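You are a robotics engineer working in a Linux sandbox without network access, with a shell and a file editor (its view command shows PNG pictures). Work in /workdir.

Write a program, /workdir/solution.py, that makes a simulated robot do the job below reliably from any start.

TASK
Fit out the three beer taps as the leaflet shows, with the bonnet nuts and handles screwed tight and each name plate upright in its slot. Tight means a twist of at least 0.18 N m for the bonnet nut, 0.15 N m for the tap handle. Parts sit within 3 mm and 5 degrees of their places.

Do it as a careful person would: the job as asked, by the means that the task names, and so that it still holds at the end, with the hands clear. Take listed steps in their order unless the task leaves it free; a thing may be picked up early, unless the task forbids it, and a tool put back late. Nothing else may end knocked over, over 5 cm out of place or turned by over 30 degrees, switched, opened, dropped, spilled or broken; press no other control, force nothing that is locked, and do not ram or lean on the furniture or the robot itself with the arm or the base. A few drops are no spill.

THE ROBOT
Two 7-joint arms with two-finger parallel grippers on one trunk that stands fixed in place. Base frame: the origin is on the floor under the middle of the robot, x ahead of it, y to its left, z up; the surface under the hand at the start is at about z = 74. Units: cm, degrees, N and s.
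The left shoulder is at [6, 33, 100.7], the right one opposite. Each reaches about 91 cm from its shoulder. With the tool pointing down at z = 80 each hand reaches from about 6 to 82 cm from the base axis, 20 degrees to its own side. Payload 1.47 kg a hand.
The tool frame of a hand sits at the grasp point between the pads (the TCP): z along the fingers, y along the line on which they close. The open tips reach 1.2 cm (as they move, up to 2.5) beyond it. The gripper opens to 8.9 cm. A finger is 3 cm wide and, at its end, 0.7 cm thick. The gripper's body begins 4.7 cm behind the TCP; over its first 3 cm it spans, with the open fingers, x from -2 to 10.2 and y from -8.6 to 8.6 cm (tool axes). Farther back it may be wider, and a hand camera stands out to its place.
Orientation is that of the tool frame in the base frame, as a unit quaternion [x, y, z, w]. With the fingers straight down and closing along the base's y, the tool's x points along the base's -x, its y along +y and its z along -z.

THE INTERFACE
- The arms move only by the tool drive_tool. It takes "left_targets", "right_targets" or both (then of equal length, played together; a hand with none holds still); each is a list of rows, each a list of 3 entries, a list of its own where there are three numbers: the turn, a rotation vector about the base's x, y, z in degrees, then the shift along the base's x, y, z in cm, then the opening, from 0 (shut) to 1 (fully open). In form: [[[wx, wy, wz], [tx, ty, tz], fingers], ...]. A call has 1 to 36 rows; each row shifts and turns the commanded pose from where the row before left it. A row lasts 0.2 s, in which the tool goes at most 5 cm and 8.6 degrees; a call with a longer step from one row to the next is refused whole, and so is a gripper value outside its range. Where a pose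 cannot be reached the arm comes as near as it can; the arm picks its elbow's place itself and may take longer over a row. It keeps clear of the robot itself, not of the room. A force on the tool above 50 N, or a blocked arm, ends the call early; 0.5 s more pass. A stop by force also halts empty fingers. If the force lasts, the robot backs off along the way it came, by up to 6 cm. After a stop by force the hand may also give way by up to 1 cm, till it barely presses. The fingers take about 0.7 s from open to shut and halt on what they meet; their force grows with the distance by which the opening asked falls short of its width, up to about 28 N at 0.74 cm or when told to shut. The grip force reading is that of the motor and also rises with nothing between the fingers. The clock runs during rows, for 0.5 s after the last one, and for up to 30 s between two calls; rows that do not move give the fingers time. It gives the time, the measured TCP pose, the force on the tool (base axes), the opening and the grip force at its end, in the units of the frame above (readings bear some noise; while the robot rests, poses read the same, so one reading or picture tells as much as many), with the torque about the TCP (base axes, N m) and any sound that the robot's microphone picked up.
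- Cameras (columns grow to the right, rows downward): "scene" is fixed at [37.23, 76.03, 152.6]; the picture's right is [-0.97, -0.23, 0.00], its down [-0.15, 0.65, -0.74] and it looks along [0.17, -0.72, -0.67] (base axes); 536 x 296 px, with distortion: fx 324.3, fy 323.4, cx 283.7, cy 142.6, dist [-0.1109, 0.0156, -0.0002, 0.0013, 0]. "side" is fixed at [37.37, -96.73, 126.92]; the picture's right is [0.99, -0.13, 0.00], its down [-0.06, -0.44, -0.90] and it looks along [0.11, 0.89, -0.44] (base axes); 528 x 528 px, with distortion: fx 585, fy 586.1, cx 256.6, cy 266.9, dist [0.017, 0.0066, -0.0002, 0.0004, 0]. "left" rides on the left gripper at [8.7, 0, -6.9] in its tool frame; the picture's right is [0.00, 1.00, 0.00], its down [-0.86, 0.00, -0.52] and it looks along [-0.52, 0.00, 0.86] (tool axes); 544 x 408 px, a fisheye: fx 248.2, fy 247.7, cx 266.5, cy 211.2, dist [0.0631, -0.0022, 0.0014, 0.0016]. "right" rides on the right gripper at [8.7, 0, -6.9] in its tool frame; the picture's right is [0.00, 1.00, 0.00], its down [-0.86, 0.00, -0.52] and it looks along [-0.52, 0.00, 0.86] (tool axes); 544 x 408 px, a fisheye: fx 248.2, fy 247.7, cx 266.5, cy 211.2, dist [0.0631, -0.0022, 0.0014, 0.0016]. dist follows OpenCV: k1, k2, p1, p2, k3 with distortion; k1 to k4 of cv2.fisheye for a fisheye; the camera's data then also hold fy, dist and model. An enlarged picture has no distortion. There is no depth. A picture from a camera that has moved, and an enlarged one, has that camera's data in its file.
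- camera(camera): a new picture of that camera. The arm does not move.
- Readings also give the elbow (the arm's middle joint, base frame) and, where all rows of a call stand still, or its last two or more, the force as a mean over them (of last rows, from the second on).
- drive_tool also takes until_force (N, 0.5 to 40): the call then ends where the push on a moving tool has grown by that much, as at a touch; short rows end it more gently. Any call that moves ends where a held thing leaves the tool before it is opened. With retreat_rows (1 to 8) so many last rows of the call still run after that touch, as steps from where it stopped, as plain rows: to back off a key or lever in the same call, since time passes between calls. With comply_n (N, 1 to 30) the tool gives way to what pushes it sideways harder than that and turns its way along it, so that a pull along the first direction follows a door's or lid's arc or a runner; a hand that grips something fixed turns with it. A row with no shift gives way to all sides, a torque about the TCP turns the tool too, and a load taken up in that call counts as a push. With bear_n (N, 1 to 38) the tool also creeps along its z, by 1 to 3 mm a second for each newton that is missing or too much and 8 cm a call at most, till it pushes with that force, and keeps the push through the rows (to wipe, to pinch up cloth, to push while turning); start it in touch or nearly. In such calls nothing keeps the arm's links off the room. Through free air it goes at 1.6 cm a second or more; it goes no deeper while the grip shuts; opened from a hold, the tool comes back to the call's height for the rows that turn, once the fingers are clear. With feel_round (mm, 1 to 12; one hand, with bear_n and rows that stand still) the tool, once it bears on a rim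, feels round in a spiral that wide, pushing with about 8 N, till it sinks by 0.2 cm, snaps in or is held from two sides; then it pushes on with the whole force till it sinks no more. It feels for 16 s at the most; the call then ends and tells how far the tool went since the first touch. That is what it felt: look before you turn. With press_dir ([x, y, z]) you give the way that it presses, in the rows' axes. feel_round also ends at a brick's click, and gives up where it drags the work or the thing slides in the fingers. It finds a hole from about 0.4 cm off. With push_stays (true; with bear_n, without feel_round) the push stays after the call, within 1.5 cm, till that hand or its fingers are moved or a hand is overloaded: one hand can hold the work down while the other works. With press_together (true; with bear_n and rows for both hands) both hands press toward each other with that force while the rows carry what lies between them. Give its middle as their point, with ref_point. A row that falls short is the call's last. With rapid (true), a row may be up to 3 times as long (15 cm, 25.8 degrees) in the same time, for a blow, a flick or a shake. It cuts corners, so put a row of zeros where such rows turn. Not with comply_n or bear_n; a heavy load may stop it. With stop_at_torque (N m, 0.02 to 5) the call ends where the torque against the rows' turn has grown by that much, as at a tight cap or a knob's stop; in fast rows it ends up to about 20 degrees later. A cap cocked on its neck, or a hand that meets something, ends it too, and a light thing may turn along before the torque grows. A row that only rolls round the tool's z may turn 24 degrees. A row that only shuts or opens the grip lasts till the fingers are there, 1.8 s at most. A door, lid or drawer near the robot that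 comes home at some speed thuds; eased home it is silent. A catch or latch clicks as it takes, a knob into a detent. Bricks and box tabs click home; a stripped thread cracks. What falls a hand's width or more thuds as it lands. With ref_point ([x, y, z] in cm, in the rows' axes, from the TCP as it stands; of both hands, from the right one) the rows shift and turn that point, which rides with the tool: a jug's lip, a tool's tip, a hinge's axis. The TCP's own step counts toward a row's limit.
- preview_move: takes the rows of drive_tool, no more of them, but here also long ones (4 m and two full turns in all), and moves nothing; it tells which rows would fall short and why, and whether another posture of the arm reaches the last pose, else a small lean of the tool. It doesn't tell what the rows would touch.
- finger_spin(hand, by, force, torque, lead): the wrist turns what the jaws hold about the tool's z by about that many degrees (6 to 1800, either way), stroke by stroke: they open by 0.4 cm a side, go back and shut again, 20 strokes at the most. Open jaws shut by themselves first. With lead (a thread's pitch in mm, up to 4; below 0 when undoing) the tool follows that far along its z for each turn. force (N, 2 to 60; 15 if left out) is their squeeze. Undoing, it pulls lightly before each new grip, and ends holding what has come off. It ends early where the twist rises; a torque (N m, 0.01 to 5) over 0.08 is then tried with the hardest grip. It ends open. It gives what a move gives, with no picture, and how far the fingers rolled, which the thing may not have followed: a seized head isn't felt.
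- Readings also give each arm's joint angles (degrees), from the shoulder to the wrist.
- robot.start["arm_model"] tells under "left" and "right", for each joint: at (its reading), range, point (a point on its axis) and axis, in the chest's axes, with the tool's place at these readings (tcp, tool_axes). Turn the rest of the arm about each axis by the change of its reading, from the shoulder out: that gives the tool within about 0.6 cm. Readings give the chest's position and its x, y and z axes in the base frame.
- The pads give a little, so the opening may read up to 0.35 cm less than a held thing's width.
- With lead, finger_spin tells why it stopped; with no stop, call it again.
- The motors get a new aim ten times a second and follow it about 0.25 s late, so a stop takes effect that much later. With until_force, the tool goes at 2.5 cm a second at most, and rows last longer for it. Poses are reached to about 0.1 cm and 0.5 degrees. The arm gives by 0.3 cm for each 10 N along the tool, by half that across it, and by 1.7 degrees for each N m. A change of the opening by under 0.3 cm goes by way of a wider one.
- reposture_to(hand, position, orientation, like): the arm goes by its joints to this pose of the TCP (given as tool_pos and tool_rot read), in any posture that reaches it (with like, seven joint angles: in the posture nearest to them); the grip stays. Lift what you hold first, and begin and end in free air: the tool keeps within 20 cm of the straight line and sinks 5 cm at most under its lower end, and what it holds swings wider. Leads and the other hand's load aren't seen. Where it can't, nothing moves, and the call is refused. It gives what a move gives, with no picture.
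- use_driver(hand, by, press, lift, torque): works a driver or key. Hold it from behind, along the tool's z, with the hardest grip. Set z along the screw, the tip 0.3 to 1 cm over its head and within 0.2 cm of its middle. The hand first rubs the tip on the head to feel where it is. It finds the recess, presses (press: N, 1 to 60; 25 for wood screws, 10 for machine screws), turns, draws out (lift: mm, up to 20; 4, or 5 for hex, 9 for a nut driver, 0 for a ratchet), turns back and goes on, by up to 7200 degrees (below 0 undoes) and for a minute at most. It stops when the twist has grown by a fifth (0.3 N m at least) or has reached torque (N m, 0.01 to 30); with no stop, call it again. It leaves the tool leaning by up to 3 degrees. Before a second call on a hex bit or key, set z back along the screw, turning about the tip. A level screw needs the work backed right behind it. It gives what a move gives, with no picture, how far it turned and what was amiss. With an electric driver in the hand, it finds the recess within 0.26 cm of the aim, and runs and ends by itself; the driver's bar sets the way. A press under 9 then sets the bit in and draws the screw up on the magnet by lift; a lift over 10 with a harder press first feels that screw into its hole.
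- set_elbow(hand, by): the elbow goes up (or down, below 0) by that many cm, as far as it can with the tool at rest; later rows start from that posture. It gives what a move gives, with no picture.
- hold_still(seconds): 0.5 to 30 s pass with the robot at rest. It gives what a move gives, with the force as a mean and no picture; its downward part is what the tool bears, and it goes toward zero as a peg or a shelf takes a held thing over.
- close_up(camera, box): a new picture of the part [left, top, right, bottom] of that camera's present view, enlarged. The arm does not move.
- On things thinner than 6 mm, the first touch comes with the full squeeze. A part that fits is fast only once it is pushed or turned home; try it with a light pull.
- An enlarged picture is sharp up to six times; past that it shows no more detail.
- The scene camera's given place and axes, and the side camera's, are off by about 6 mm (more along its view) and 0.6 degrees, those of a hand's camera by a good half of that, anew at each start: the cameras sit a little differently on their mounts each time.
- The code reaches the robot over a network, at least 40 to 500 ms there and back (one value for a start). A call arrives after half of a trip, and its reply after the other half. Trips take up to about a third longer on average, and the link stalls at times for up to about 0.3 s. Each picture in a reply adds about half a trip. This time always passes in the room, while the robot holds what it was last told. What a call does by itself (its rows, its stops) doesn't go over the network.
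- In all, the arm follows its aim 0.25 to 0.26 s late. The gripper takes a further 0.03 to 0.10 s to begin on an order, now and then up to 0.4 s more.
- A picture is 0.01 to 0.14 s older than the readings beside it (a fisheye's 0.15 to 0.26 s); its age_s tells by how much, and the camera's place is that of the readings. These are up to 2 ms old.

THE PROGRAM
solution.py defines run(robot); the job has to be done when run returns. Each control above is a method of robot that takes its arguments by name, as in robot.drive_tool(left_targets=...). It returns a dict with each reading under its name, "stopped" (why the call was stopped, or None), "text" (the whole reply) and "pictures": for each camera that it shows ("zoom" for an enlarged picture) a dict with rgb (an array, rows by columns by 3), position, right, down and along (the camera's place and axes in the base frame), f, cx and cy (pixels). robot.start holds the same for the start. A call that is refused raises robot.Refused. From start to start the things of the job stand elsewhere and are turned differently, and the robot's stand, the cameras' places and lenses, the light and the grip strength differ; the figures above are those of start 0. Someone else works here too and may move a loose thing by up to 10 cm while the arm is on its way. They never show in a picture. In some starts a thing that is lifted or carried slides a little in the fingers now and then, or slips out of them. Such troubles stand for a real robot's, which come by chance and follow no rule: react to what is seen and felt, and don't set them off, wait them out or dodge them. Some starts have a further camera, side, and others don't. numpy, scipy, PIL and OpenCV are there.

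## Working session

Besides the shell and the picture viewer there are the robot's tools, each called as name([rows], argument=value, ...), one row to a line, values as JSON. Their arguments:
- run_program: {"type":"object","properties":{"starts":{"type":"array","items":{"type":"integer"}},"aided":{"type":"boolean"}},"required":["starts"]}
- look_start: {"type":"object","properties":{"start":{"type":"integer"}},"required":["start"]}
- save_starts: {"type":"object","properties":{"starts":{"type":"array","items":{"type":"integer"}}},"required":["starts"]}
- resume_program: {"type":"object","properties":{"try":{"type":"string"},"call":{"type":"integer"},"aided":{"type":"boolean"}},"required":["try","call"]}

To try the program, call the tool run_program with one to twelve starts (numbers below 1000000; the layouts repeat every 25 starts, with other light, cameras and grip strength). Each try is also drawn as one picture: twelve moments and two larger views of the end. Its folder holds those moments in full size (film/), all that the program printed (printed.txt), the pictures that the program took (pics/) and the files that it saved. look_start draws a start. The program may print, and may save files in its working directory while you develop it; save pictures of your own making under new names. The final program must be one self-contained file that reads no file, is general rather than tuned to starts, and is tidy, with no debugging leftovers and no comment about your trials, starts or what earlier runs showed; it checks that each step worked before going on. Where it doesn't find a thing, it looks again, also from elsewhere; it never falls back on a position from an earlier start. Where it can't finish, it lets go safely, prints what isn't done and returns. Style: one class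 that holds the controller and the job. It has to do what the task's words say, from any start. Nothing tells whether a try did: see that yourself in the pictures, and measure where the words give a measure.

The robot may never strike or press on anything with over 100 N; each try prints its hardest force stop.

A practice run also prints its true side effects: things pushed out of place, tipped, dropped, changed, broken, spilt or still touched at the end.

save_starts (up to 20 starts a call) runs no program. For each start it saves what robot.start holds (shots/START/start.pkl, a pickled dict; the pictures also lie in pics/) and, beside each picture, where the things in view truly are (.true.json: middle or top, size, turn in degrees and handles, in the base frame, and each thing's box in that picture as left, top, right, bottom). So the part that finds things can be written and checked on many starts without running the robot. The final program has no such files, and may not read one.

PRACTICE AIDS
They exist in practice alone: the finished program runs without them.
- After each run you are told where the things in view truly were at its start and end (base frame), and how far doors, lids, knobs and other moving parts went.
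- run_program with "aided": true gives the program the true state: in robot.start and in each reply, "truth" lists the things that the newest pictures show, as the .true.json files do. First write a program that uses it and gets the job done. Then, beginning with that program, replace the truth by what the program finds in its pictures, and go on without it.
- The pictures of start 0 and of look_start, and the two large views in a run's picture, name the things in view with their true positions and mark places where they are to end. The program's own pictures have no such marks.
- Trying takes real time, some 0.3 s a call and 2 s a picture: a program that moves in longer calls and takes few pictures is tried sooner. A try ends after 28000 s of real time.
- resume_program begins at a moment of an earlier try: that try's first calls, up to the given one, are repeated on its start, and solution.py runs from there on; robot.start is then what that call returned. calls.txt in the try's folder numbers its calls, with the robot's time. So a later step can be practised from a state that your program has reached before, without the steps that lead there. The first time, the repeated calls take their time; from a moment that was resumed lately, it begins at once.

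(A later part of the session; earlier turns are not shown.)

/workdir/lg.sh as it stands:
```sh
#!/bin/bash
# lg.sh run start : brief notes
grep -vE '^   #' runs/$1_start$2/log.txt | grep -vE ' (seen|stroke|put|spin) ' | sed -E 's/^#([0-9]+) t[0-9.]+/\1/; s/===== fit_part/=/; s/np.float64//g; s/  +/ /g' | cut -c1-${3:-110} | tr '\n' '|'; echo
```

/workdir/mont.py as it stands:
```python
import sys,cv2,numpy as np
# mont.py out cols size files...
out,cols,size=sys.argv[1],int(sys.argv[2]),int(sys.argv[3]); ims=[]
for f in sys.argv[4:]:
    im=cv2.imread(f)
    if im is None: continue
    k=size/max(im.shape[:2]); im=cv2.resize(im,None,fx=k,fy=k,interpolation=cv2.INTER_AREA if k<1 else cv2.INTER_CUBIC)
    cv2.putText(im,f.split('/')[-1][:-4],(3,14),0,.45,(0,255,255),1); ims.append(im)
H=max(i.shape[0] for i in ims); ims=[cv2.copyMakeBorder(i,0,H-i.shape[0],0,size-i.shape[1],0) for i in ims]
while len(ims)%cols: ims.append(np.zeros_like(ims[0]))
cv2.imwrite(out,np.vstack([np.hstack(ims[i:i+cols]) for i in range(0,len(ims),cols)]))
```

View /workdir/runs/036_start135/film.png

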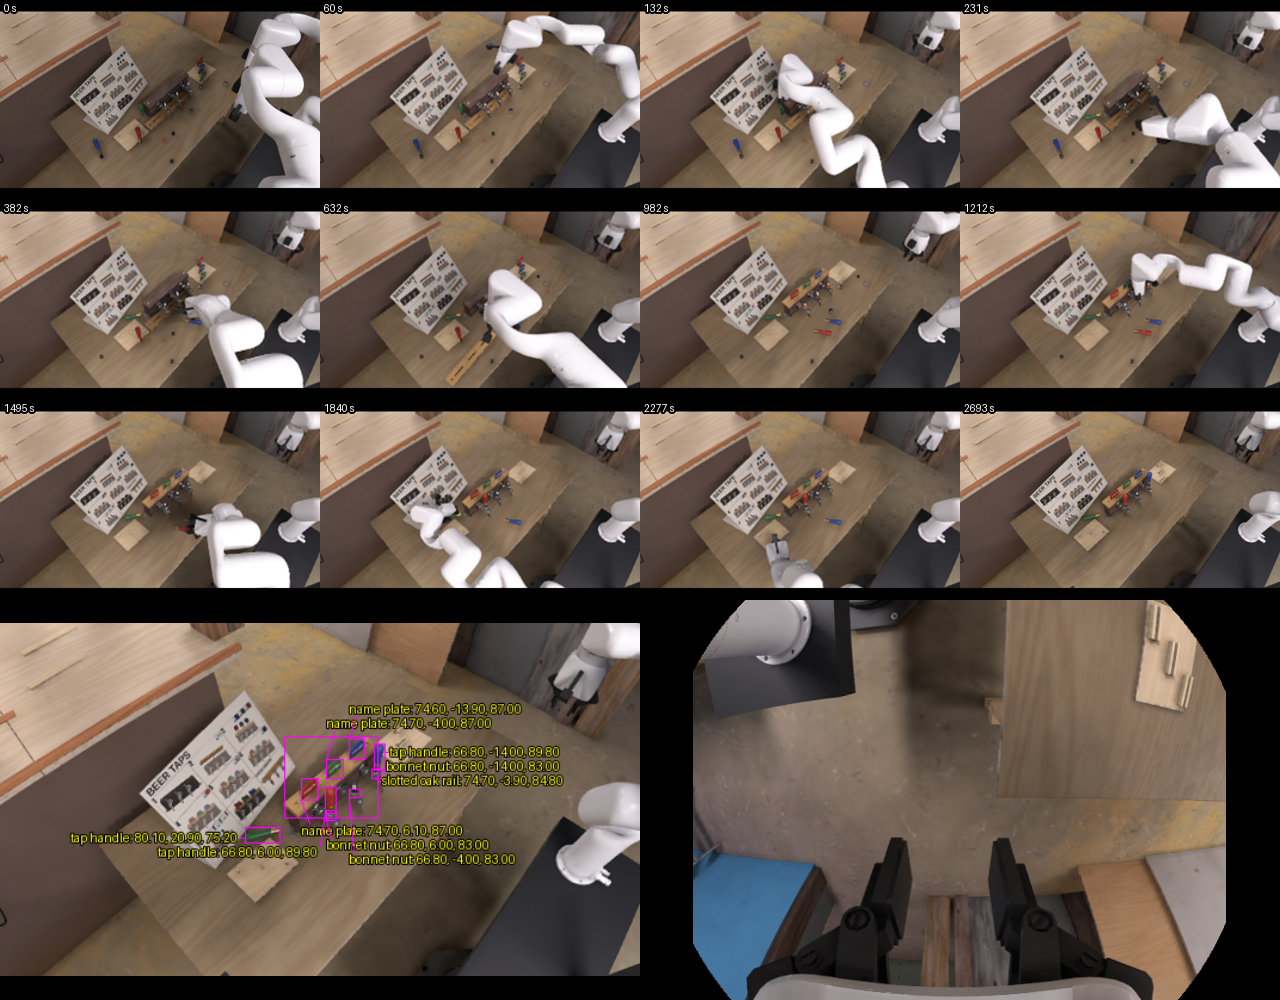

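```bash
cd /workdir && ./lg.sh 036 135 100 | tr '|' '\n' | grep -v -E "REFUSED" | awk '$1>700' | cut -c1-110 | head -60; echo ------; ./lg.sh 036 148 100 | tr '|' '\n' | grep -v -E "REFUSED" | cut -c1-100 | head -120
```

```text
705 SETBACK the handle could not be brought to its seat
705 free handle [ 5.18 24.13 1.14]
710 touch False [-0. -0.05 -0.49] [ 0.48 -0.13 0. ] [-3.24 0.77 3.55] [ 0.26 -0.26 -0.93]
719 free handle [ 5.21 24.19 1.18]
727 touch False [ 0.05 0.03 -0.49] [0.35 0.35 0. ] [-3.88 -3.22 3.87] [-0. -0.53 -0.85]
737 free handle [ 5.19 24.18 1.22]
742 touch False [-0.05 -0.01 -0.49] [0.43 0.25 0. ] [-4.47 -2.22 3.83] [-0. -0.53 -0.85]
751 free handle [ 5.12 24.2 1.07]
759 touch False [-0.05 -0.06 -0.55] [ 0.35 -0.35 0. ] [-2.27 2. 3.56] [ 0.2 0.05 -0.98]
769 free handle [ 5.21 24.17 1.2 ]
774 touch False [-0. 0.02 -0.46] [0.35 0.35 0. ] [-3.87 -2.89 3.73] [ 0.2 -0.76 -0.62]
784 free handle [ 5.19 24.18 1.22]
790 touch False [-0.03 -0.05 -0.54] [0.5 0.87 0. ] [-2.96 -3.74 3.68] [ 0.39 -0.68 -0.62]
799 SETBACK the handle could not be brought to its seat
799 free handle [ 5.22 24.15 1.12]
805 touch False [ 0.01 0.1 -0.58] [0.35 0.35 0. ] [-4.78 -3.28 3.54] [ 0.23 -0.85 -0.47]
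816 free handle [ 5.21 24.26 1.22]
823 touch False [ 0.08 -0.08 -0.56] [0.35 0.35 0. ] [-4.94 -3.73 3.78] [ 0.14 -0.51 -0.85]
832 free handle [ 5.21 24.27 1.22]
838 touch False [-0.06 -0. -0.57] [0.35 0.35 0. ] [-4.94 -3.73 3.77] [ 0.14 -0.51 -0.85]
847 free handle [ 5.23 24.21 1.2 ]
854 touch False [-0.08 0.03 -0.44] [0.35 0.35 0. ] [-4.53 -3.68 3.79] [ 0.47 -0.47 -0.74]
863 free handle [ 5.21 24.21 1.15]
869 touch False [ 0.13 0.04 -0.4 ] [0.39 1.45 0. ] [-1.76 -4.33 3.42] [ 0.62 -0.62 -0.47]
878 free handle [ 5.17 24.22 1.23]
885 touch False [-0.08 -0.07 -0.51] [0.35 0.35 0. ] [-4.53 -3.68 3.84] [ 0.47 -0.47 -0.74]
895 SETBACK the handle could not be brought to its seat
895 free handle [ 5.23 24.24 1.26]
902 touch False [ 0.08 -0.08 -0.43] [0.35 0.35 0. ] [-4.54 -3.22 3.74] [-0. -0.79 -0.62]
911 free handle [ 5.17 24.19 1.27]
920 touch False [-0.07 -0.01 -0.57] [0.39 1.45 0. ] [-1.85 -4.18 3.16] [ 0.44 -0.76 -0.47]
930 free handle [ 5.22 24.24 1.12]
935 touch False [ 0.03 0.02 -0.5 ] [0.39 1.45 0. ] [1.06 0.33 4.28] [ 0.18 -0.1 -0.98]
944 free handle [ 5.35 24.88 1.21]
944 SETBACK there is no way to take the handle
944 free handle [ 5.35 24.88 1.21]
950 SETBACK there is no way to take the handle
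950 = handle blue
------
38 free collar [ 4.7 -5.4 0.54]
133 SETBACK a collar is not to be found
224 SETBACK a collar is not to be found
312 SETBACK a collar is not to be found
401 SETBACK a collar is not to be found
497 SETBACK a collar is not to be found
589 SETBACK a collar is not to be found
677 SETBACK a collar is not to be found
760 SETBACK the left arm did not arrive
764 SETBACK the left arm did not arrive
764 = rail None
782 free handle [-9. 17. 4.75]
802 free handle [-7.5 7.5 4.75]
817 SETBACK the handle did not come up
832 free handle [-7.14 7.46 4.8 ]
846 = plate green
861 = plate blue
877 = plate red
897 = washer red
912 = washer green
931 = washer blue
948 = nut red
1006 SETBACK BUG Traceback (most recent call last):
 File "/workdir/job.py", line 2022, in attempt
 step(*arguments)
 ~~~~^^^^^^^^^^^^
 File "/workdir/job.py", line 1976, in fit_part
 hand = self.fetch(part, target)
 File "/workdir/job.py", line 1483, in fetch
 plan = self.seize(part, lambda: self.transfers(part, target))
 File "/workdir/job.py", line 1502, in seize
 grasp = self.adjusted(plan.hand, part, plan.pose)
 File "/workdir/job.py", line 1526, in adjusted
 self.locate(part)
 ~~~~~~~~~~~^^^^^^
 File "/workdir/job.py", line 1248, in locate
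 if self.inspect(part):
 ~~~~~~~~~~~~^^^^^^
 File "/workdir/job.py", line 1230, in inspect
 part.inspected = not views or self.measure(views, part, any_way=True)
 ~~~~~~~~~~~~^^^^^^^^^^^^^^^^^^^^^^^^^^^
 File "/workdir/job.py", line 1132, in measure
 found = [searched(guess, 0.8 if part.kind in RINGS else 2.8, 0.1, (-4, 0, 4)) for guess in guesses]
 ~~~~~~~~^^^^^^^^^^^^^^^^^^^^^^^^^^^^^^^^^^^^^^^^^^^^^^^^^^^^^^^^^^^^
 File "/workdir/job.py", line 1122, in searched
 return self.search(views, edges_at(guess), self.around(guess, reach, step, yaws if turns else [0]),
 ~~~~~~~~~~~^^^^^^^^^^^^^^^^^^^^^^^^^^^^^^^^^^^^^^^^^^^^^^^^^^^^^^^^^^^^^^^^^^^^^^^^^^^^^^^^^^^^^^^
 File "/workdir/job.py", line 749, in search
 points, _, normals = self.visible_edges(view, poses[len(poses) // 2], edges)
 ~~~~~~~~~~~~~~~~~~^^^^^^^^^^^^^^^^^^^^^^^^^^^^^^^^^^^^^
 File "/workdir/job.py", line 685, in visible_edges
 shown = self.seen(view, points, pixels) & ((pixels > 4) & (pixels < np.array(view.depth.shape[::-1]
 ~~~~~~~~~^^^^^^^^^^^^^^^^^^^^^^
 File "/workdir/job.py", line 461, in seen
 depth = self.sample(view.depth, pixels.reshape(len(pixels), -1, 2), cv2.INTER_NEAREST).reshape(pixe
 ~~~~~~~~~~~~~~^^^^^^^^^^^^^^^^^^^^
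ValueError: cannot reshape array of size 0 into shape (0,newaxis,2)

1014 SETBACK BUG Traceback (most recent call last):
 File "/workdir/job.py", line 2022, in attempt
 step(*arguments)
 ~~~~^^^^^^^^^^^^
 File "/workdir/job.py", line 1235, in locate
 if part.pose is not None and (part.inspected or self.inspect(part)):
 ~~~~~~~~~~~~^^^^^^
 File "/workdir/job.py", line 1230, in inspect
 part.inspected = not views or self.measure(views, part, any_way=True)
 ~~~~~~~~~~~~^^^^^^^^^^^^^^^^^^^^^^^^^^^
 File "/workdir/job.py", line 1132, in measure
 found = [searched(guess, 0.8 if part.kind in RINGS else 2.8, 0.1, (-4, 0, 4)) for guess in guesses]
 ~~~~~~~~^^^^^^^^^^^^^^^^^^^^^^^^^^^^^^^^^^^^^^^^^^^^^^^^^^^^^^^^^^^^
 File "/workdir/job.py", line 1122, in searched
 return self.search(views, edges_at(guess), self.around(guess, reach, step, yaws if turns else [0]),
 ~~~~~~~~~~~^^^^^^^^^^^^^^^^^^^^^^^^^^^^^^^^^^^^^^^^^^^^^^^^^^^^^^^^^^^^^^^^^^^^^^^^^^^^^^^^^^^^^^^
 File "/workdir/job.py", line 749, in search
 points, _, normals = self.visible_edges(view, poses[len(poses) // 2], edges)
 ~~~~~~~~~~~~~~~~~~^^^^^^^^^^^^^^^^^^^^^^^^^^^^^^^^^^^^^
 File "/workdir/job.py", line 685, in visible_edges
 shown = self.seen(view, points, pixels) & ((pixels > 4) & (pixels < np.array(view.depth.shape[::-1]
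 ~~~~~~~~~^^^^^^^^^^^^^^^^^^^^^^
 File "/workdir/job.py", line 461, in seen
 depth = self.sample(view.depth, pixels.reshape(len(pixels), -1, 2), cv2.INTER_NEAREST).reshape(pixe
 ~~~~~~~~~~~~~~^^^^^^^^^^^^^^^^^^^^
ValueError: cannot reshape array of size 0 into shape (0,newaxis,2)

1022 SETBACK BUG Traceback (most recent call last):
 File "/workdir/job.py", line 2022, in attempt
 step(*arguments)
 ~~~~^^^^^^^^^^^^
 File "/workdir/job.py", line 1235, in locate
 if part.pose is not None and (part.inspected or self.inspect(part)):
 ~~~~~~~~~~~~^^^^^^
 File "/workdir/job.py", line 1230, in inspect
 part.inspected = not views or self.measure(views, part, any_way=True)
 ~~~~~~~~~~~~^^^^^^^^^^^^^^^^^^^^^^^^^^^
 File "/workdir/job.py", line 1132, in measure
 found = [searched(guess, 0.8 if part.kind in RINGS else 2.8, 0.1, (-4, 0, 4)) for guess in guesses]
 ~~~~~~~~^^^^^^^^^^^^^^^^^^^^^^^^^^^^^^^^^^^^^^^^^^^^^^^^^^^^^^^^^^^^
 File "/workdir/job.py", line 1122, in searched
 return self.search(views, edges_at(guess), self.around(guess, reach, step, yaws if turns else [0]),
 ~~~~~~~~~~~^^^^^^^^^^^^^^^^^^^^^^^^^^^^^^^^^^^^^^^^^^^^^^^^^^^^^^^^^^^^^^^^^^^^^^^^^^^^^^^^^^^^^^^
 File "/workdir/job.py", line 749, in search
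 points, _, normals = self.visible_edges(view, poses[len(poses) // 2], edges)
 ~~~~~~~~~~~~~~~~~~^^^^^^^^^^^^^^^^^^^^^^^^^^^^^^^^^^^^^
 File "/workdir/job.py", line 685, in visible_edges
 shown = self.seen(view, points, pixels) & ((pixels > 4) & (pixels < np.array(view.depth.shape[::-1]
 ~~~~~~~~~^^^^^^^^^^^^^^^^^^^^^^
 File "/workdir/job.py", line 461, in seen
 depth = self.sample(view.depth, pixels.reshape(len(pixels), -1, 2), cv2.INTER_NEAREST).reshape(pixe
 ~~~~~~~~~~~~~~^^^^^^^^^^^^^^^^^^^^
ValueError: cannot reshape array of size 0 into shape (0,newaxis,2)

1022 free nut [ -1.9 -18. 1. ]
1030 SETBACK BUG Traceback (most recent call last):
 File "/workdir/job.py", line 2022, in attempt
 step(*arguments)
 ~~~~^^^^^^^^^^^^
 File "/workdir/job.py", line 1979, in fit_part
 self.free(part)
 ~~~~~~~~~^^^^^^
```

```bash
cd /workdir && grep -n "    def \|^# \|    # ---" job.py | sed -E 's/ +def //; s/\(self,? ?/(/' | cut -c1-70 | tr '\n' ' '
```

```text
22:# The wrist lies behind the TCP and beside the tool's axis, needs s 29:# The block's frame has its origin on the table under its middle; t 43:# Half sizes of the flat parts, and radius and height along the pro 52:# The turns in which a part can rest: upright, lying, and those tha 56:# For each kind of part: its width between the pads, the height on  57:# reach, the radius of a close look, the point to watch while it is 58:# bear out while it is loose and once it is seated, where its foot  68:# For each thread: the TCP's height over the foot while turning, th 71:# The squeeze and the twist over and above that, for one try after  74:# A way to get at a part: the hand, the tool's pose at the part, an 81:# Camera stations of the left hand (the right one's are mirrored):  84:# The same in the block's frame. 89:# Against the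 table top: hue, its spread, least and most strength,  104:__init__(robot): 132:    # ------------------------------------------------------------ 135:turn(vector): 143:turn_of(matrix): 148:pose(position=(0, 0, 0), axes=np.eye(3)): 154:carry(pose, points): 158:unit(vectors): 161:shifted(pose, by): 164:spun(pose, toward): 169:downward(yaw, pitch=0.0, roll=0.0): 173:swing(start, end): 178:    # ------------------------------------------------------------ 180:forward(hand, angles): 191:solve(hand, pose, angles, rounds=6, elbow_pull=0.0, reach=REACH): 207:within_limits(hand, angles, margin=6.0): 211:posture(hand, pose, margin=10.0): 226:line(start, end, extra_twist=0, step=4.5, turn=8.0): 236:can_follow(hand, poses, shapes): 249:    # ------------------------------------------------------------ 251:tool(hand): 254:joints(hand): 257:call(name, **arguments): 266:follow(hand, poses, opening=None, **options): 279:grip(hand, opening): 282:creep(hand, goal, force=6, step=0.5): 286:settle(hand, goal, tolerance=0.12): 297:roll(hand, degrees, step=23.0, **options): 305:    # ------------------------------------------------------------ 307:picture(hand, data): 318:mounted(view): 325:snapshot(hand): 328:close_up(hand, point, radius): 339:project(view, points): 349:viewpoints(eye, target): 357:    # ------------------------------------------------------------ 359:box(centre, half, axes=np.eye(3)): 362:rod(start, end, radius): 370:placed(pose, shapes): 373:skin(shape, spacing): 383:tip(opening): 387:hand_shapes(opening): 409:hand_mask(view): 421:    # ------------------------------------------------------------ 424:grid(low, high, height, cell): 429:sample(image, pixels, mode=cv2.INTER_LINEAR): 432:develop(view): 444:occlude(views, shapes, blank=False): 459:seen(view, points, pixels): 465:overhead(views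, points, name): 477:likeness(colours, name): 486:grounded(points, part=None): 499:spot(views, patches, yaws, area, count=1, part=None): 528:framed(name, rise, half_x, half_y, gap, rim, weight=1.0): 534:tap_shapes(): 546:find_block(views): 553:find_furniture(views): 575:part_shapes(kind): 584:part_cloud(kind, pose): 587:patterns(part): 608:candidates(views, part, area, count=1): 614:find_parts(views): 626:    # ------------------------------------------------------------ 629:strokes(starts, ends, spacing): 638:prism_edges(corners, height, eye, spacing): 647:lathe_edges(profile, eye, spacing): 667:rectangle(half_x, half_y): 670:block_edges(eye): 679:visible_edges(view, pose, edges): 689:contrasts(view): 696:match(view, pose, edges, reach): 717:fit(views, edges, place, spread, reaches, matches=None): 723:misses(trial): 745:search(views, edges, poses, step): 759:nudged(pose, shift, turn=(0, 0, 0)): 762:around(pose, reach, step, yaws=(0,)): 768:calibrate(views, rough): 770:place(values): 785:    # ------------------------------------------------------------ 787:obstacles(without=(), skip=()): 795:distances(points, shapes, far=3.0): 818:hand_cloud(opening): 826:moving_cloud(hand): 833:clearances(cloud, poses, shapes, far=3.0): 839:within_reach(hand, pose, spare=0.6): 847:routes(hand, start, goal): 859:plan_route(hand, goal, onward=None): 883:go_to(hand, goal, onward=None): 890:travel(hand, goal, rows): 898:is_parked(hand): 901:park(hand): 909:travel_to_any(hand, poses, down=0.0): 918:unwind(hand): 924:rise(hand): 935:reposture(hand, goal=None): 948:swing_to_any(hand, poses, margin): 960:view_from(hand, eye, target, yaw=None): 973:    # ------------------------------------------------------------ 975:wide_view(hand): 978:survey(): 1004:note_fixtures(views): 1010:table_area():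 1013:views_of_block(hand, shift): 1024:make_way(hand): 1028:part_edges(kind, eye): 1046:edges_of(kind, above=-1.0): 1048:edges(eye): 1054:height(kind): 1057:middle(part, pose=None): 1061:stance(part): 1068:stood(part, axes, ground): 1073:guesses(part, eye, any_way): 1087:colour_samples(part): 1089:rings(radius, heights): 1098:has_colours(view, pose, samples): 1108:portrait(hand, part): 1114:measure(views, part, any_way=False): 1116:edges_at(pose): 1119:searched(guess, reach, step, yaws): 1124:fitted(near, views, wide=False): 1147:measure_held(hand): 1157:slid(pose, shift, turn): 1160:refined(near): 1168:by_edges(turn): 1174:by_colours(turn): 1198:seen_at(view, part, pose, edges, share): 1201:face(part, unlike=()): 1223:inspect(part): 1233:locate(part): 1254:clear_doubts(): 1261:rule_out(part): 1267:search_views(near): 1284:    # ----------------------------------------------------------- 1286:grasp_pose(axes, width, floor): 1293:holds_on(part, anywhere): 1307:grasps(part, holds): 1336:backed(pose, by): 1339:gaps(cloud, poses, moves, shapes): 1352:free_grasps(part, shapes, holds): 1366:end_on(part, grasp): 1370:lift_path(part, grasp, shapes): 1380:placings(hand, part, in_hand, target): 1398:can_place(hand, part, in_hand, target): 1402:has_failed(part, hand, pose): 1405:transfers(part, target, shapes=None): 1427:seat(kind, tap): 1435:room(part, poses): 1444:open_places(part, away_from=()): 1460:open_place(part, axes, yaws, away_from, drop=0.0): 1475:    # ----------------------------------------------------------- 1477:holds(hand): 1481:fetch(part, target): 1494:seize(part, plans): 1509:hover(plans, opening): 1522:adjusted(hand, part, pose): 1533:approach(hand, part, goal): 1546:take(hand, part, grasp): 1563:width_at(part, grasp): 1570:let_go(hand): 1576:back_away(hand):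 1582:bring(hand, target, aside=0 * Z): 1599:put_on(hand, target): 1620:put_down(hand, target): 1632:note(*words): 1635:    # ----------------------------------------------------------- 1637:leaning(): 1642:touches(part): 1655:hooks(part, direction): 1671:clear_contacts(contacts, shapes, count): 1684:slides(part): 1701:drags(part): 1718:drag(part): 1737:rail_way(rail, side, stages): 1749:withdrawals(rail): 1780:withdraw(rail): 1791:is_low(part): 1794:move_aside(part, away_from=()): 1804:set_aside(hand, place): 1807:way_out(part, gone): 1818:free(part): 1842:    # ----------------------------------------------------------- 1844:wrist_room(hand, angles=None): 1850:screw(part, entry): 1878:tested(hand, part): 1881:come_over(place, opening): 1893:sits(hand, part): 1903:confirm(part, hand=None): 1913:lose(part, near): 1917:take_hold(hand, part, place): 1926:    # ----------------------------------------------------------- 1928:choose_part(kind, tap): 1934:clear_the_way(behind): 1940:keep_clear(part): 1951:can_stay(part): 1967:fit_part(part, tap): 1989:recover(): 2007:is_laden(hand): 2011:eased(hand): 2017:attempt(step, *arguments, tries=5): 2029:steps(): 2033:work(): 
```

```bash
cd /workdir && sed -n '973,1027p;1108,1146p;1201,1283p' job.py
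```

```text
    # ------------------------------------------------------------------ looking

    def wide_view(self, hand):
        return self.develop(self.snapshot(hand))

    def survey(self):
        """Look over the whole table, measure the block and the cameras, and find every part; each time from other places."""
        again = self.reading is not self.robot.start
        self.mount_error = {hand: np.zeros(6) for hand in HANDS}
        self.fixtures = {"unknown": [self.box([55, 0, TABLE + 7], [35, 70, 7]), self.box([95, 0, TABLE + 13], [25, 70, 13])]}
        views = [self.develop(self.picture(hand, self.lens[hand])) for hand in HANDS if not again]
        shift = self.random.uniform(-4, 4, 3) * [1, 1, 0.5] * again
        for hand in HANDS:
            for eye, target, yaw in STATIONS:
                if self.view_from(hand, *np.multiply([eye, target], [1, SIDE[hand], 1]) + shift, yaw * SIDE[hand]):
                    views.append(self.wide_view(hand))
        self.block = self.find_block(views)
        if self.block is None:
            raise self.Setback("the tap block is not to be seen")
        self.note_fixtures(views)
        close = self.views_of_block("right", shift) + self.views_of_block("left", shift)
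        self.block, share = self.calibrate(close, self.block)
        if share < 0.4:
            raise self.Setback("the tap block could not be measured")
        for view in views + close:
            self.mounted(view)
            view.depth = self.hand_mask(view) * np.float32(FAR)
        self.note_fixtures(views + close)
        del self.fixtures["unknown"]
        self.find_parts(views + close)

    def note_fixtures(self, views):
        self.fixtures = {"taps": self.placed(self.block, self.tap_shapes())}
        self.occlude(views, self.fixtures["taps"])
        self.find_furniture(views)
        self.fixtures["unknown"] = self.placed(self.block, [self.box([-5, 0, 5.5], [30, 60, 5.5])])

    def table_area(self):
        return self.block[:2, 3] + [-34, -57], self.block[:2, 3] + [28, 57]

    def views_of_block(self, hand, shift):
        """Enlarged pictures of the block from above, from the side and from the front."""
        views = []
        for eye, target, yaw in BLOCK_STATIONS:
            eye, target = self.carry(self.block, np.multiply([eye, target], [1, SIDE[hand], 1]))
            if any(self.view_from(hand, eye + shift + [-back, SIDE[hand] * aside, back / 2], target, yaw * SIDE[hand])
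                   for back, aside in ((0, 0), (0, 8), (5, 0), (5, 16), (10, 16))):
                self.call("hold_still", seconds=0.5)
                views.append(self.develop(self.close_up(hand, target, 15)))
        return views

    def make_way(self, hand):
        """Park the other arm."""
        self.park(HANDS[1 - HANDS.index(hand)])

    def portrait(self, hand, part):
        """An enlarged picture of a resting part, with what hides it entered."""
        view = self.develop(self.close_up(hand, self.middle(part), KINDS[part.kind].view))
        self.occlude([view], self.obstacles(without=[part], skip=("leaflet", "boards")))
        return view

    def measure(self, views, part, any_way=False):
        """Correct the pose of a resting part from enlarged pictures. Returns whether it was there."""
        def edges_at(pose):
            return self.edges_of(part.kind, 1.4 if part.kind == "plate" and pose[2, 2] > 0.9 else -1)

        def searched(guess, reach, step, yaws):
            turns = part.kind in BOXES or abs(guess[2, 2]) < 0.9
            step *= 1.9 if turns else 1
            return self.search(views, edges_at(guess), self.around(guess, reach, step, yaws if turns else [0]), step)

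        def fitted(near, views, wide=False):
            loose = part.kind not in RINGS and (abs(near[2, 2]) < 0.9 or any_way and part.kind in BOXES)
            spread = [0.5, 0.5, 0.3, 3, 3, 3] if loose else [0.5, 0.5, 0.03, 0.1, 0.1, 3]
            return self.fit(views, edges_at(near), lambda values: self.nudged(near, values[:3], values[3:]), spread,
                            (0.4, 0.3) * wide + (0.2, 0.12, 0.08))

        guesses = self.guesses(part, views[0].eye, any_way)
        if any_way:
            found = [searched(guess, 0.8 if part.kind in RINGS else 2.8, 0.1, (-4, 0, 4)) for guess in guesses]
            nears = [pose for pose, _ in sorted(found, key=lambda pair: -pair[1])[:36]]
        else:
            nears = [searched(guess, 1.3, 0.08, np.arange(-6, 6.1, 1.5))[0] for guess in guesses]
        results = [fitted(near, views, wide=any_way and part.kind not in RINGS) for near in nears]
        if len(views) > 1:
            results = [(pose, np.mean([fitted(pose, [view])[1] for view in views])) for pose, _ in results]
        pose, share = max(results, key=lambda result: result[1])
        for view in views:
            self.seen_at(view, part, pose, edges_at(pose), share)
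        if share < KINDS[part.kind].sure or not any(self.has_colours(view, pose, self.colour_samples(part)[:1]) for view in views):
            return False
        part.pose = pose
        return True

    def face(self, part, unlike=()):
        """Bring a camera to a place with a clear view of a resting part, unlike the views given. Returns its hand, or None."""
        centre, shapes = self.middle(part), self.obstacles(without=[part])
        cloud = self.part_cloud(part.kind, part.pose)
        cloud = cloud[::len(cloud) // 25 + 1]
        options = []
        for reach, slope, bearing in itertools.product((17, 26), (40, 55, 70, 82), range(0, 360, 30)):
            sight = self.turn(Z * bearing) @ self.turn(Y * -slope)[:, 0]
            eye = centre + (reach + KINDS[part.kind].view - 3) * sight
            rays = cloud + np.arange(1, 22, 0.4)[:, None, None] * self.unit(eye - cloud)
            worth = 3 * np.mean(self.distances(rays.reshape(-1, 3), shapes).reshape(rays.shape[:2]).min(0) > 0.35)
            worth += (part.kind == "plate") * min(abs(sight @ part.pose[:3, 0]), 0.55) * 2 - reach / 30 - abs(slope - 65) / 100
            worth -= sum(5 * max(0, sight @ self.unit(view.eye - centre) - 0.8) for view in unlike)
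            for hand in HANDS:
                stretch = np.linalg.norm(eye - self.arm[hand].points[1])
                options.append((worth - max(0, stretch - 55) / 20 - self.is_parked(hand) / 5, hand, eye))
        for _, hand, eye in sorted(options, key=lambda option: -option[0])[:80]:
            if self.view_from(hand, eye, centre):
                self.call("hold_still", seconds=0.5)
                return hand
        return None

    def inspect(self, part):
        """Find from two places close by how a part rests. Returns False where it is seen not to be there."""
        views = []
        for _ in range(2):
            hand = self.face(part, unlike=views)
            if hand is not None:
                views.append(self.portrait(hand, part))
        part.inspected = not views or self.measure(views, part, any_way=True)
        return part.inspected

    def locate(self, part):
        """Make sure of where a part is. If it is not there, look round that place, and then all over the table."""
        if part.pose is not None and (part.inspected or self.inspect(part)):
            return
        if part.pose is not None:
            self.lose(part, self.middle(part))
        views = []
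        for near, least in ((part.near, 0.45), (None, 0.33), (None, 0.22)):
            views += self.search_views(near)
            area = self.table_area()
            if near is not None:
                area = np.maximum(near[:2] - 26, area[0]), np.minimum(near[:2] + 26, area[1])
            for score, pose in self.candidates(views, part, area, 3) if views else []:
                if score > least:
                    part.pose = pose
                    if self.inspect(part):
                        return
                    self.rule_out(part)
        part.not_at = []
        raise self.Setback("a %s is not to be found" % part.kind)

    def clear_doubts(self):
        """Look for the parts that are lost or may have moved, so that the hands can keep clear of them."""
        for part in self.parts:
            if part.doubted and not part.fitted:
                self.attempt(self.locate, part, tries=2)
            part.doubted = False

    def rule_out(self, part):
        """What was taken for a part is something else: forget the part's pose, and pass over that place in the search."""
        middle = self.middle(part)
        part.not_at.append(self.rod(middle - 2 * Z, middle + 2 * Z, 0.2))
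        self.lose(part, middle if part.near is None else part.near)

    def search_views(self, near):
        """Wide pictures round a place, or without one of the whole table, with the known things entered."""
        shift = self.random.uniform(-4, 4, 3) * [1, 1, 0]
        if near is None:
            stations = [(hand, self.carry(self.block, np.multiply([eye, target], [1, SIDE[hand], 1]) + shift))
                        for hand in HANDS for eye, target in SEARCH_STATIONS]
        else:
            ground = np.array([*near[:2], TABLE]) + shift / 2
            stations = [(HANDS[int(near[1] < 0)], (ground + offset, ground + np.multiply(offset, [0.3, 0.3, 0])))
                        for offset in ([-12, 9, 32], [-12, -9, 32], [4, -9, 36], [4, 9, 36])]
        views = [self.wide_view(hand) for hand, (eye, target) in stations if self.view_from(hand, eye, target)]
        self.occlude(views, self.fixtures["taps"] + self.fixtures["leaflet"])
        for part in self.parts:
            if part.pose is not None:
                self.occlude(views, self.placed(part.pose, self.part_shapes(part.kind)), blank=part.kind != "rail")
        return views
```

```bash
cd /workdir && sed -n '1926,2063p' job.py; sed -n '459,464p;679,688p;745,758p' job.py; grep -E "^#" runs/036_start148/log.txt | awk '{s=$1; sub("#","",s); if (s+0<140 || (s+0>940 && s+0<1010)) print}' | cut -c1-100 | uniq | head -40; ls runs/036_start148/ov | head -20 | tr '\n' ' '
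```

```text
    # ------------------------------------------------------------------ the job

    def choose_part(self, kind, tap):
        if kind in RINGS:
            loose = [part for part in self.parts if part.kind == kind and not part.fitted]
            return max(loose, key=lambda part: (not part.given_up, -FAR if part.pose is None else part.pose[1, 3]))
        return next(part for part in self.parts if part.kind == kind and part.colour in (tap, "oak"))

    def clear_the_way(self, behind):
        """Look after the turned parts behind the block's face, or those before it, the last needed first."""
        for part in sorted(self.parts, key=lambda part: -ORDER.index(part.kind)):
            if part.kind in PROFILES and part.pose is not None and behind == (self.middle(part)[0] > self.block[0, 3] - BLOCK[0]):
                self.attempt(self.keep_clear, part, tries=3)

    def keep_clear(self, part):
        """Move a part that would hinder the work at the levers, or be shut in by the rail and the plates."""
        self.clear_doubts()
        for _ in range(3):
            if part.pose is None:
                self.locate(part)
            if self.can_stay(part):
                return
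            self.note("free", part.kind, self.middle(part) - self.block[:3, 3])
            self.free(part)

    def can_stay(self, part):
        """Whether a part is clear of the levers and can be taken when its turn comes, even if it is a little off."""
        levers = [self.rod(self.carry(self.block, LEVER + Y * y - 4 * Z), self.carry(self.block, LEVER + Y * y), 8) for y in TAPS.values()]
        shapes = [shape for kind, tap in self.steps() if kind in BOXES
                  for shape in self.placed(self.seat(kind, tap).poses[0], self.part_shapes(kind))]
        for shape in shapes:
            shape.half = shape.half + 0.7
        shapes += self.obstacles(without=[part] + [other for other in self.parts if ORDER.index(other.kind) < ORDER.index(part.kind)])
        target = self.seat(part.kind, part.colour if part.colour in TAPS else "green")
        pose, verdict = part.pose, self.distances(self.part_cloud(part.kind, part.pose), levers).min() > 0
        for way in (X, -X, Y, -Y):
            part.pose = self.shifted(pose, 0.5 * way)
            verdict = verdict and any(self.transfers(part, target, shapes))
        part.pose = pose
        return verdict

    def fit_part(self, part, tap):
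        """Put a part on its seat and, if it has a thread, screw it tight."""
        target = self.seat(part.kind, tap)
        if part.pose is None and part.near is not None and np.linalg.norm((part.near - target.poses[0][:3, 3])[:2]) < 3.5:
            part.pose = target.poses[0]
            self.confirm(part)
        self.clear_doubts()
        for _ in range(6):
            if not part.fitted:
                hand = self.fetch(part, target)
                if hand is None:
                    self.note("free", part.kind, self.middle(part) - self.block[:3, 3])
                    self.free(part)
                    continue
                self.put_on(hand, target)
                self.confirm(part, hand)
            if part.fitted and part.kind in THREADS:
                self.screw(part, target.poses[0])
            if part.fitted:
                return
        raise self.Setback("the %s could not be brought to its seat" % part.kind)

    def recover(self):
        """After a setback, get the hands empty and clear."""
        for hand, part in self.load.items():
            for place in self.open_places(part) if self.eased(hand) else []:
                if self.can_place(hand, part, part.in_hand, place):
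                    with contextlib.suppress(self.Setback):
                        self.set_aside(hand, place)
                        self.locate(part)
                    if not self.eased(hand):
                        break
            if self.is_laden(hand):
                self.creep(hand, self.shifted(self.tool(hand), Z * (TABLE - self.tool(hand)[2, 3])), force=3)
                self.grip(hand, min(FULL_OPENING, self.reading[hand + "_opening"] + SLACK))
            if self.load[hand] is not None:
                self.load[hand] = None
                self.lose(part, self.tool(hand)[:3, 3])
                self.back_away(hand)

    def is_laden(self, hand):
        """Whether the part that a hand took still keeps its fingers apart, in whatever way."""
        return self.load[hand] is not None and self.reading[hand + "_opening"] > 0.25

    def eased(self, hand):
        """Raise a laden hand off whatever it may press on. Returns whether it holds its part as it should."""
        if self.is_laden(hand):
            self.creep(hand, self.shifted(self.tool(hand), Z * 4), force=12, step=1.0)
        return self.holds(hand)

    def attempt(self, step, *arguments, tries=5):
        """Do a step, and do it again after a setback. Returns None, or what went wrong last."""
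        for _ in range(tries):
            try:
                self.recover()
                step(*arguments)
                return None
            except Exception as setback:
                trouble = str(setback)
                self.note("SETBACK", trouble, setback)
        return trouble

    def steps(self):
        return [("rail", None)] + [("plate", tap) for tap in ("green", "blue", "red")] + [
            (kind, tap) for kind in ("washer", "nut", "collar", "handle") for tap in TAPS]

    def work(self):
        """Go through the leaflet's steps, leave the hands empty and clear, and print what is not done."""
        trouble = self.attempt(self.survey, tries=3)
        if trouble:
            print("Nothing is fitted: %s." % trouble)
            return
        for part in self.parts:
            part.doubted = part.pose is None
        self.clear_doubts()
        self.clear_the_way(behind=True)
        undone = {}
        for kind, tap in self.steps():
            needed = [("rail", None)] if kind == "plate" else [(other, tap) for other in RINGS]
            if any(step in undone for step in needed):
                trouble = "the part under it is missing"
            else:
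                part = self.choose_part(kind, tap)
                trouble = self.attempt(self.fit_part, part, tap)
                part.given_up = bool(trouble)
            if trouble:
                undone[kind, tap] = trouble
            if kind == "rail":
                self.clear_the_way(behind=False)
        for hand in HANDS:
            self.attempt(self.park, hand, tries=3)
        for (kind, tap), trouble in undone.items():
            print("Not done: the %s%s (%s)." % (kind, " of the %s tap" % tap if tap else "", trouble))


def run(robot):
    TapFitter(robot).work()
    def seen(self, view, points, pixels):
        """Which of the points, with their pixels, nothing known hides in this view."""
        depth = self.sample(view.depth, pixels.reshape(len(pixels), -1, 2), cv2.INTER_NEAREST).reshape(pixels.shape[:-1])
        offsets = points - view.eye
        return (np.linalg.norm(offsets, axis=-1) < depth + 1.0) & (offsets @ view.axes[2] > 1.0)

    def visible_edges(self, view, pose, edges):
        """The edge points of a thing that a view shows: in its own frame, in the picture, and their normals there."""
        rows = edges(self.carry(np.linalg.inv(pose), view.eye))
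        points = self.carry(pose, rows[:, :3])
        pixels = self.project(view, points)
        tangents = self.unit(self.project(view, points + 0.01 * self.unit(rows[:, 3:]) @ pose[:3, :3].T) - pixels)
        shown = self.seen(view, points, pixels) & ((pixels > 4) & (pixels < np.array(view.depth.shape[::-1]) - 5)).all(1)
        return rows[shown, :3], pixels[shown], tangents[shown, ::-1] * [-1, 1]

    @staticmethod
    def search(self, views, edges, poses, step):
        """Of the poses, which lie a step apart, the one at which the edges of a thing lie best on those seen, and how well."""
        poses, total = np.array(poses), np.zeros(len(poses))
        for view in views:
            points, _, normals = self.visible_edges(view, poses[len(poses) // 2], edges)
            if len(points) == 0:
                continue
            blur = max(1.0, 0.4 * step * view.focal[0] / np.linalg.norm(poses[0, :3, 3] - view.eye))
            image = cv2.GaussianBlur(self.contrasts(view), (0, 0), blur)
            pixels = self.project(view, points @ poses[:, :3, :3].transpose(0, 2, 1) + poses[:, None, :3, 3])
            steps = self.sample(image, pixels + blur * normals) - self.sample(image, pixels - blur * normals)
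            total += np.sqrt(np.minimum(np.linalg.norm(steps, axis=2), 0.3) / len(points)).sum(1)
        return poses[np.argmax(total)], total.max()

#38 t90.1 free collar [ 4.7  -5.4   0.54]
#44 t115.3 seen collar  0.65 moved [-0.91  0.63  0.93] [ 6.34 89.84 -6.34] true None
#58 t137.1 seen collar  0.64 moved [-0.67  1.32  0.9 ] [ 49.46  79.8  -49.45] true None
#88 t198.7 seen collar  0.81 moved [-1.36  0.74  0.92] [ 8.24 89.73 -8.24] true None
#118 t258.0 seen collar  0.64 moved [-0.23 -0.96  0.91] [-85.46  57.17  85.46] true None
#124 t269.2 seen collar  0.54 moved [-0.27  0.83  0.93] [-120.09   14.27  120.09] true None
#133 t292.2 seen collar  0.33 moved [ 0.35 -0.18  0.94] [-68.72  69.66  68.7 ] true None
#133 t292.2 SETBACK a collar is not to be found
#942 t1991.2 seen washer held 0.98 moved [ 0.08 -0.03 -0.1 ] [0.56 0.42 0.  ] true None
#945 t2017.1 put washer [ 0.18 -0.19 -0.06]
#948 t2020.6 seen washer  0.96 moved [0.05 0.02 0.14] [-0.13  0.27  0.  ] true None
#948 t2020.6 ===== fit_part nut red
#950 t2025.4 seen nut  0.17 moved [-0.5  0.7  0. ] [-0.  0. -0.] true None
#956 t2034.9 seen nut  0.31 moved [-0.41 -1.13  1.31] [-39.02  83.74  39.01] true None
#970 t2057.8 seen nut  0.30 moved [-0.15 -1.14  1.31] [-40.56  83.21  40.56] true None
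#999 t2128.1 seen nut  0.32 moved [ 0.8  -0.65  1.3 ] [-123.52    7.85  123.51] true None
#1006 t2150.7 SETBACK BUG Traceback (most recent call last):
0044_collar.jpg 0058_collar.jpg 0088_collar.jpg 0118_collar.jpg 0124_collar.jpg 0133_collar.jpg 0150_collar.jpg 0180_collar.jpg 0210_collar.jpg 0217_collar.jpg 0224_collar.jpg 0238_collar.jpg 0270_collar.jpg 0298_collar.jpg 0305_collar.jpg 0312_collar.jpg 0326_collar.jpg 0356_collar.jpg 0386_collar.jpg 0392_collar.jpg 
```

```bash
cd /workdir && d=runs/036_start148/ov; python3 mont.py m.png 5 280 $d/0044_collar.jpg $d/0058_collar.jpg $d/0088_collar.jpg $d/0118_collar.jpg $d/0124_collar.jpg $d/0133_collar.jpg $d/0950_nut.jpg $d/0956_nut.jpg $d/0970_nut.jpg $d/0999_nut.jpg; sed -n '87,102p;432,458p;465,527p;587,625p' job.py; cat replay.py
```

```text
                   ((8, 12, 38), (8, 12, 0)), ((6, 40, 38), (4, 40, 0))]

# Against the table top: hue, its spread, least and most strength, least and most brightness.
COLOURS = {
    "red": (5, 20, 0.22, 9, -9, 9), "green": (-163, 30, 0.16, 9, -9, 9), "blue": (115, 25, 0.33, 9, -9, 9),
    "orange": (-30, 20, 0.22, 9, -9, 9), "brass": (-72, 24, 0.24, 9, -9, 0), "oak": (-66, 22, 0.09, 0.3, -0.6, 9),
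    "walnut": (72, 24, 0.07, 0.25, -0.9, 0.1), "steel": (120, 30, 0.09, 0.35, -0.75, 9),
    "paper": (120, 30, 0.08, 0.35, -0.4, 9), "black": (115, 55, 0.05, 0.4, -9, -0.6),
    "pale": (0, 999, 0, 0.1, 0.2, 9), "table": (0, 999, 0, 0.06, -9, 9)}


class TapFitter:
    """The controller and the job."""

    class Setback(Exception):
        """A step did not work as planned."""
    def develop(self, view):
        """Give a view its colours against the table top (brightness, redness and blueness, as logarithms) and its contrast."""
        red, green, blue = cv2.split(np.log(cv2.GaussianBlur(view.rgb.astype(np.float32), (0, 0), 0.6) + 8))
        colours = cv2.merge([green, red - green, blue - green])
        pixels = self.project(view, self.grid((40, -45), (80, 45), TABLE, 1.0))
        table = self.sample(colours, pixels)[self.sample(view.depth, pixels) > 0]
        if view.fisheye is not None and view.eye[2] > 105 and len(table) > 800:
            self.table_colours[view.hand].append(np.median(table, axis=0))
        view.colours = colours - np.median(self.table_colours[view.hand][-5:], axis=0)
        view.maps = {"busy": np.clip(cv2.morphologyEx(green, cv2.MORPH_GRADIENT, np.ones((5, 5))) / 0.4 - 0.3, 0, 1)}
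        return view

    def occlude(self, views, shapes, blank=False):
        """Enter shapes into the views' depth pictures, so that what they hide (with blank, all their pixels) is unseen."""
        if not shapes:
            return
        points = np.vstack([self.skin(shape, 0.4 if shape.half.max() < 20 else 0.6) for shape in shapes])
        for view in views:
            ranges = np.linalg.norm(points - view.eye, axis=1)
            pixels = np.round(self.project(view, points)).astype(int)
            inside = ((pixels >= 0) & (pixels < view.depth.shape[::-1])).all(1)
            if inside.any():
                depth = np.full(view.depth.shape, FAR, np.float32)
                np.minimum.at(depth, tuple(pixels[inside].T[::-1]), 0 if blank else ranges[inside])
                size = 2 * int(0.3 * view.focal[0] / np.percentile(ranges[inside], 10) + 0.7) + 1
                view.depth = np.minimum(view.depth, cv2.erode(depth, np.ones((size, size), np.uint8)))

    def overhead(self, views, points, name):
        """How much the points look like the named colour, on average over the views that see them."""
        total, count = 0.06, 0.3
        for view in views:
            if name not in view.maps:
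                view.maps[name] = self.likeness(view.colours, name).astype(np.float32)
            pixels = self.project(view, points)
            seen = self.seen(view, points, pixels)
            total, count = total + seen * self.sample(view.maps[name], pixels), count + seen
        return (total / count).astype(np.float32)

    @staticmethod
    def likeness(colours, name):
        """How much each colour is like the named one, from 0 to 1."""
        hue, spread, least, most, darkest, brightest = COLOURS[name]
        light, strength = colours[..., 0], np.hypot(colours[..., 1], colours[..., 2])
        off = np.abs((np.degrees(np.arctan2(colours[..., 2], colours[..., 1])) - hue + 180) % 360 - 180)
        ramps = [(spread - off) / 12, (strength - least) / (0.6 * least + 1e-3), (most - strength) / (0.4 * most),
                 (light - darkest) / 0.3, (brightest - light) / 0.3]
        return np.prod([np.clip(ramp + 0.5, 0, 1) for ramp in ramps], axis=0)

    def grounded(self, points, part=None):
        """The points moved up or down onto what a part can rest on: the table, a board, the block or the rail."""
        points = np.array(points, float)
        points[..., 2] = TABLE
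        supports = self.fixtures.get("boards", []) + self.fixtures.get("taps", [])[:1]
        rail = self.choose_part("rail", None)
        if part is not None and part is not rail and rail.pose is not None:
            supports += self.placed(rail.pose, self.part_shapes("rail"))
        for support in supports:
            over = (np.abs(self.carry(np.linalg.inv(support.pose), points)[..., :2]) < support.half[:2]).all(-1)
            points[over, 2] = support.pose[2, 3] + support.half[2]
        return points

    def spot(self, views, patches, yaws, area, count=1, part=None):
        """The best places and turns for a pattern, each with its score; for a part's, only where there is room for it.

        A patch is a colour, its height, a rectangle (x from, to, y from, to) and a weight."""
        cell = 0.3 if part is not None and part.kind in RINGS else 0.5
        reach = int(max(np.hypot(np.abs(box[:2]).max(), np.abs(box[2:]).max()) for _, _, box, _ in patches) / cell) + 1
        points = self.grounded(self.grid(*area, TABLE, cell), part)
        maps = {(name, rise): self.overhead(views, points + Z * rise, name) for name, rise in {patch[:2] for patch in patches}}
        offsets = self.grid([-reach] * 2, [reach + 1] * 2, 0, 1) * cell
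        scores = []
        for yaw in yaws:
            x, y, _ = np.moveaxis(offsets @ self.turn(Z * yaw), -1, 0)
            kernels = dict.fromkeys(maps, 0)
            for name, rise, box, weight in patches:
                inside = np.prod([np.clip(gap / cell + 0.5, 0, 1) for gap in
                                  (x - box[0], box[1] - x, y - box[2], box[3] - y)], axis=0)
                kernels[name, rise] = kernels[name, rise] + weight * inside / inside.sum()
            scores.append(sum(cv2.filter2D(maps[key], -1, kernels[key], borderType=cv2.BORDER_REPLICATE) for key in maps))
        best, turns, found = np.max(scores, axis=0), np.argmax(scores, axis=0), []
        if part is not None:
            taken = part.not_at + self.obstacles(without=[part], skip=("pegs", "rack" if part.kind == "plate" else ""))
            best[self.distances(points.reshape(-1, 3) + Z * 0.75, taken).reshape(best.shape) < 0.7] = -1
        for _ in range(count):
            at = np.unravel_index(best.argmax(), best.shape)
            found.append((float(best[at]), self.pose(points[at], self.turn(Z * yaws[turns[at]]))))
            best[np.linalg.norm(points - points[at], axis=-1) < 1.9] = -1
        return found

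    @staticmethod
    def patterns(self, part):
        """For each way in which a part may rest: its patches, the turns to try and its pose in the pattern."""
        if part.kind == "rail":
            return [(self.framed("oak", 1.6, 2.4, 17.1, 0.5, 1.0), np.arange(-90, 90, 3), np.eye(4))]
        if part.kind == "plate":
            flat = self.framed(part.colour, 0.5, 2.6, 2.6, 0.7, 1.0, 1.0 if part.near is None else 1.6)
            upright = [(part.colour, rise, (-0.25, 0.25, -2.8, 2.8), 0.4) for rise in (1.2, 2, 4.7)]
            upright += [(part.colour, rise, (-0.25, 0.25, side - 0.5, side + 0.5), -0.2) for rise in (2, 4.7) for side in (-4, 4)]
            return [(upright, np.arange(-15, 16, 5) if part.near is None else np.arange(-90, 90, 6), np.eye(4)),
                    (flat, np.arange(0, 90, 6), self.pose([-3, 0, 0.25], self.turn(Y * 90)))]
        if part.kind == "handle":
            standing = [(part.colour, rise, (-0.6, 0.6, -0.6, 0.6), 0.25) for rise in (3, 5.5, 8.5)]
            lying = [(part.colour, 1.3, (3, 9, -0.6, 0.6), 0.7), ("brass", 1.0, (0.2, 1.6, -0.5, 0.5), 0.3)]
            return [(standing + [("brass", 0.9, (-0.5, 0.5, -0.5, 0.5), 0.25)], [0], np.eye(4)),
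                    (lying, np.arange(0, 360, 6), self.pose(Z * 0.95, self.turn(Y * 86.5)))]
        radius, height = np.max(PROFILES[part.kind], axis=0)
        looks = {"steel": 0.5, "busy": 0.6} if part.kind == "nut" and part.near is not None else {part.colour: 1.0}
        patches = [patch for name, weight in looks.items()
                   for patch in self.framed(name, 0.7 * height, 0.7 * radius, 0.7 * radius, 0.5 * radius + 0.3, 0.6, weight)]
        return [(patches, [0], np.eye(4))]

    def candidates(self, views, part, area, count=1):
        """Likely poses of a part on the table, each with its score, the best first."""
        found = [(score, pose @ rest) for patches, yaws, rest in self.patterns(part)
                 for score, pose in self.spot(views, patches, yaws, area, count, part)]
        return sorted(found, key=lambda pair: -pair[0])[:count]

    def find_parts(self, views):
        """Look for all the parts in the pictures of the survey."""
        for kind, colour in dict.fromkeys((part.kind, part.colour) for part in self.parts):
            alike = [part for part in self.parts if (part.kind, part.colour) == (kind, colour)]
            for part, (score, pose) in zip(alike, self.candidates(views, alike[0], self.table_area(), len(alike))):
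                part.score = score
                if score > 0.3:
                    part.pose = pose
                    if kind == "plate" and self.stance(part) == 0:
                        self.fixtures.setdefault("rack", []).extend(self.placed(pose, [self.box(Z * 0.7, [0.8, 3.6, 0.7])]))
                    self.occlude(views, self.placed(pose, self.part_shapes(kind)), blank=True)

# replay logged pictures with the calibration of the run
import glob,re
from devjob import *
import types
class R:
    class Refused(Exception): pass
def load(run):
    L=pickle.load(open(run+'/log.pkl','rb')); r=R(); r.start=L['start']; j=TapFitter(r)
    cks=sorted((int(re.findall(r'ck(\d+)',f)[0]),f) for f in glob.glob(run+'/ck*.pkl'))
    def at(n):
        f=([cks[0][1]]+[f for k,f in cks if k<=n])[-1]; j.__dict__.update(pickle.load(open(f,'rb'))); j.hand_clouds={}
    j.at=at
    return j,L['log']
def view_of(j,e):
    j.reading=e['reading']; return j.picture(e['hand'],e['data'])
def true_centre(j,kind,pose,truth):
    c=j.carry(pose,Z*j.height(kind)/2); ts=[np.array(t['centre']) for t in truth if t.get('name')==NAME[kind] and 'centre' in t]
    return min(ts,key=lambda t:np.linalg.norm(t-c)) if ts else c+9
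def draw(j,v,pose,edges,im=None,col=(0,255,0)):
    im=v.rgb[...,::-1].copy() if im is None else im
    for u in j.visible_edges(v,pose,edges)[1]: cv2.circle(im,tuple(int(x) for x in u*16),10,col,-1,cv2.LINE_AA,4)
    return im
```

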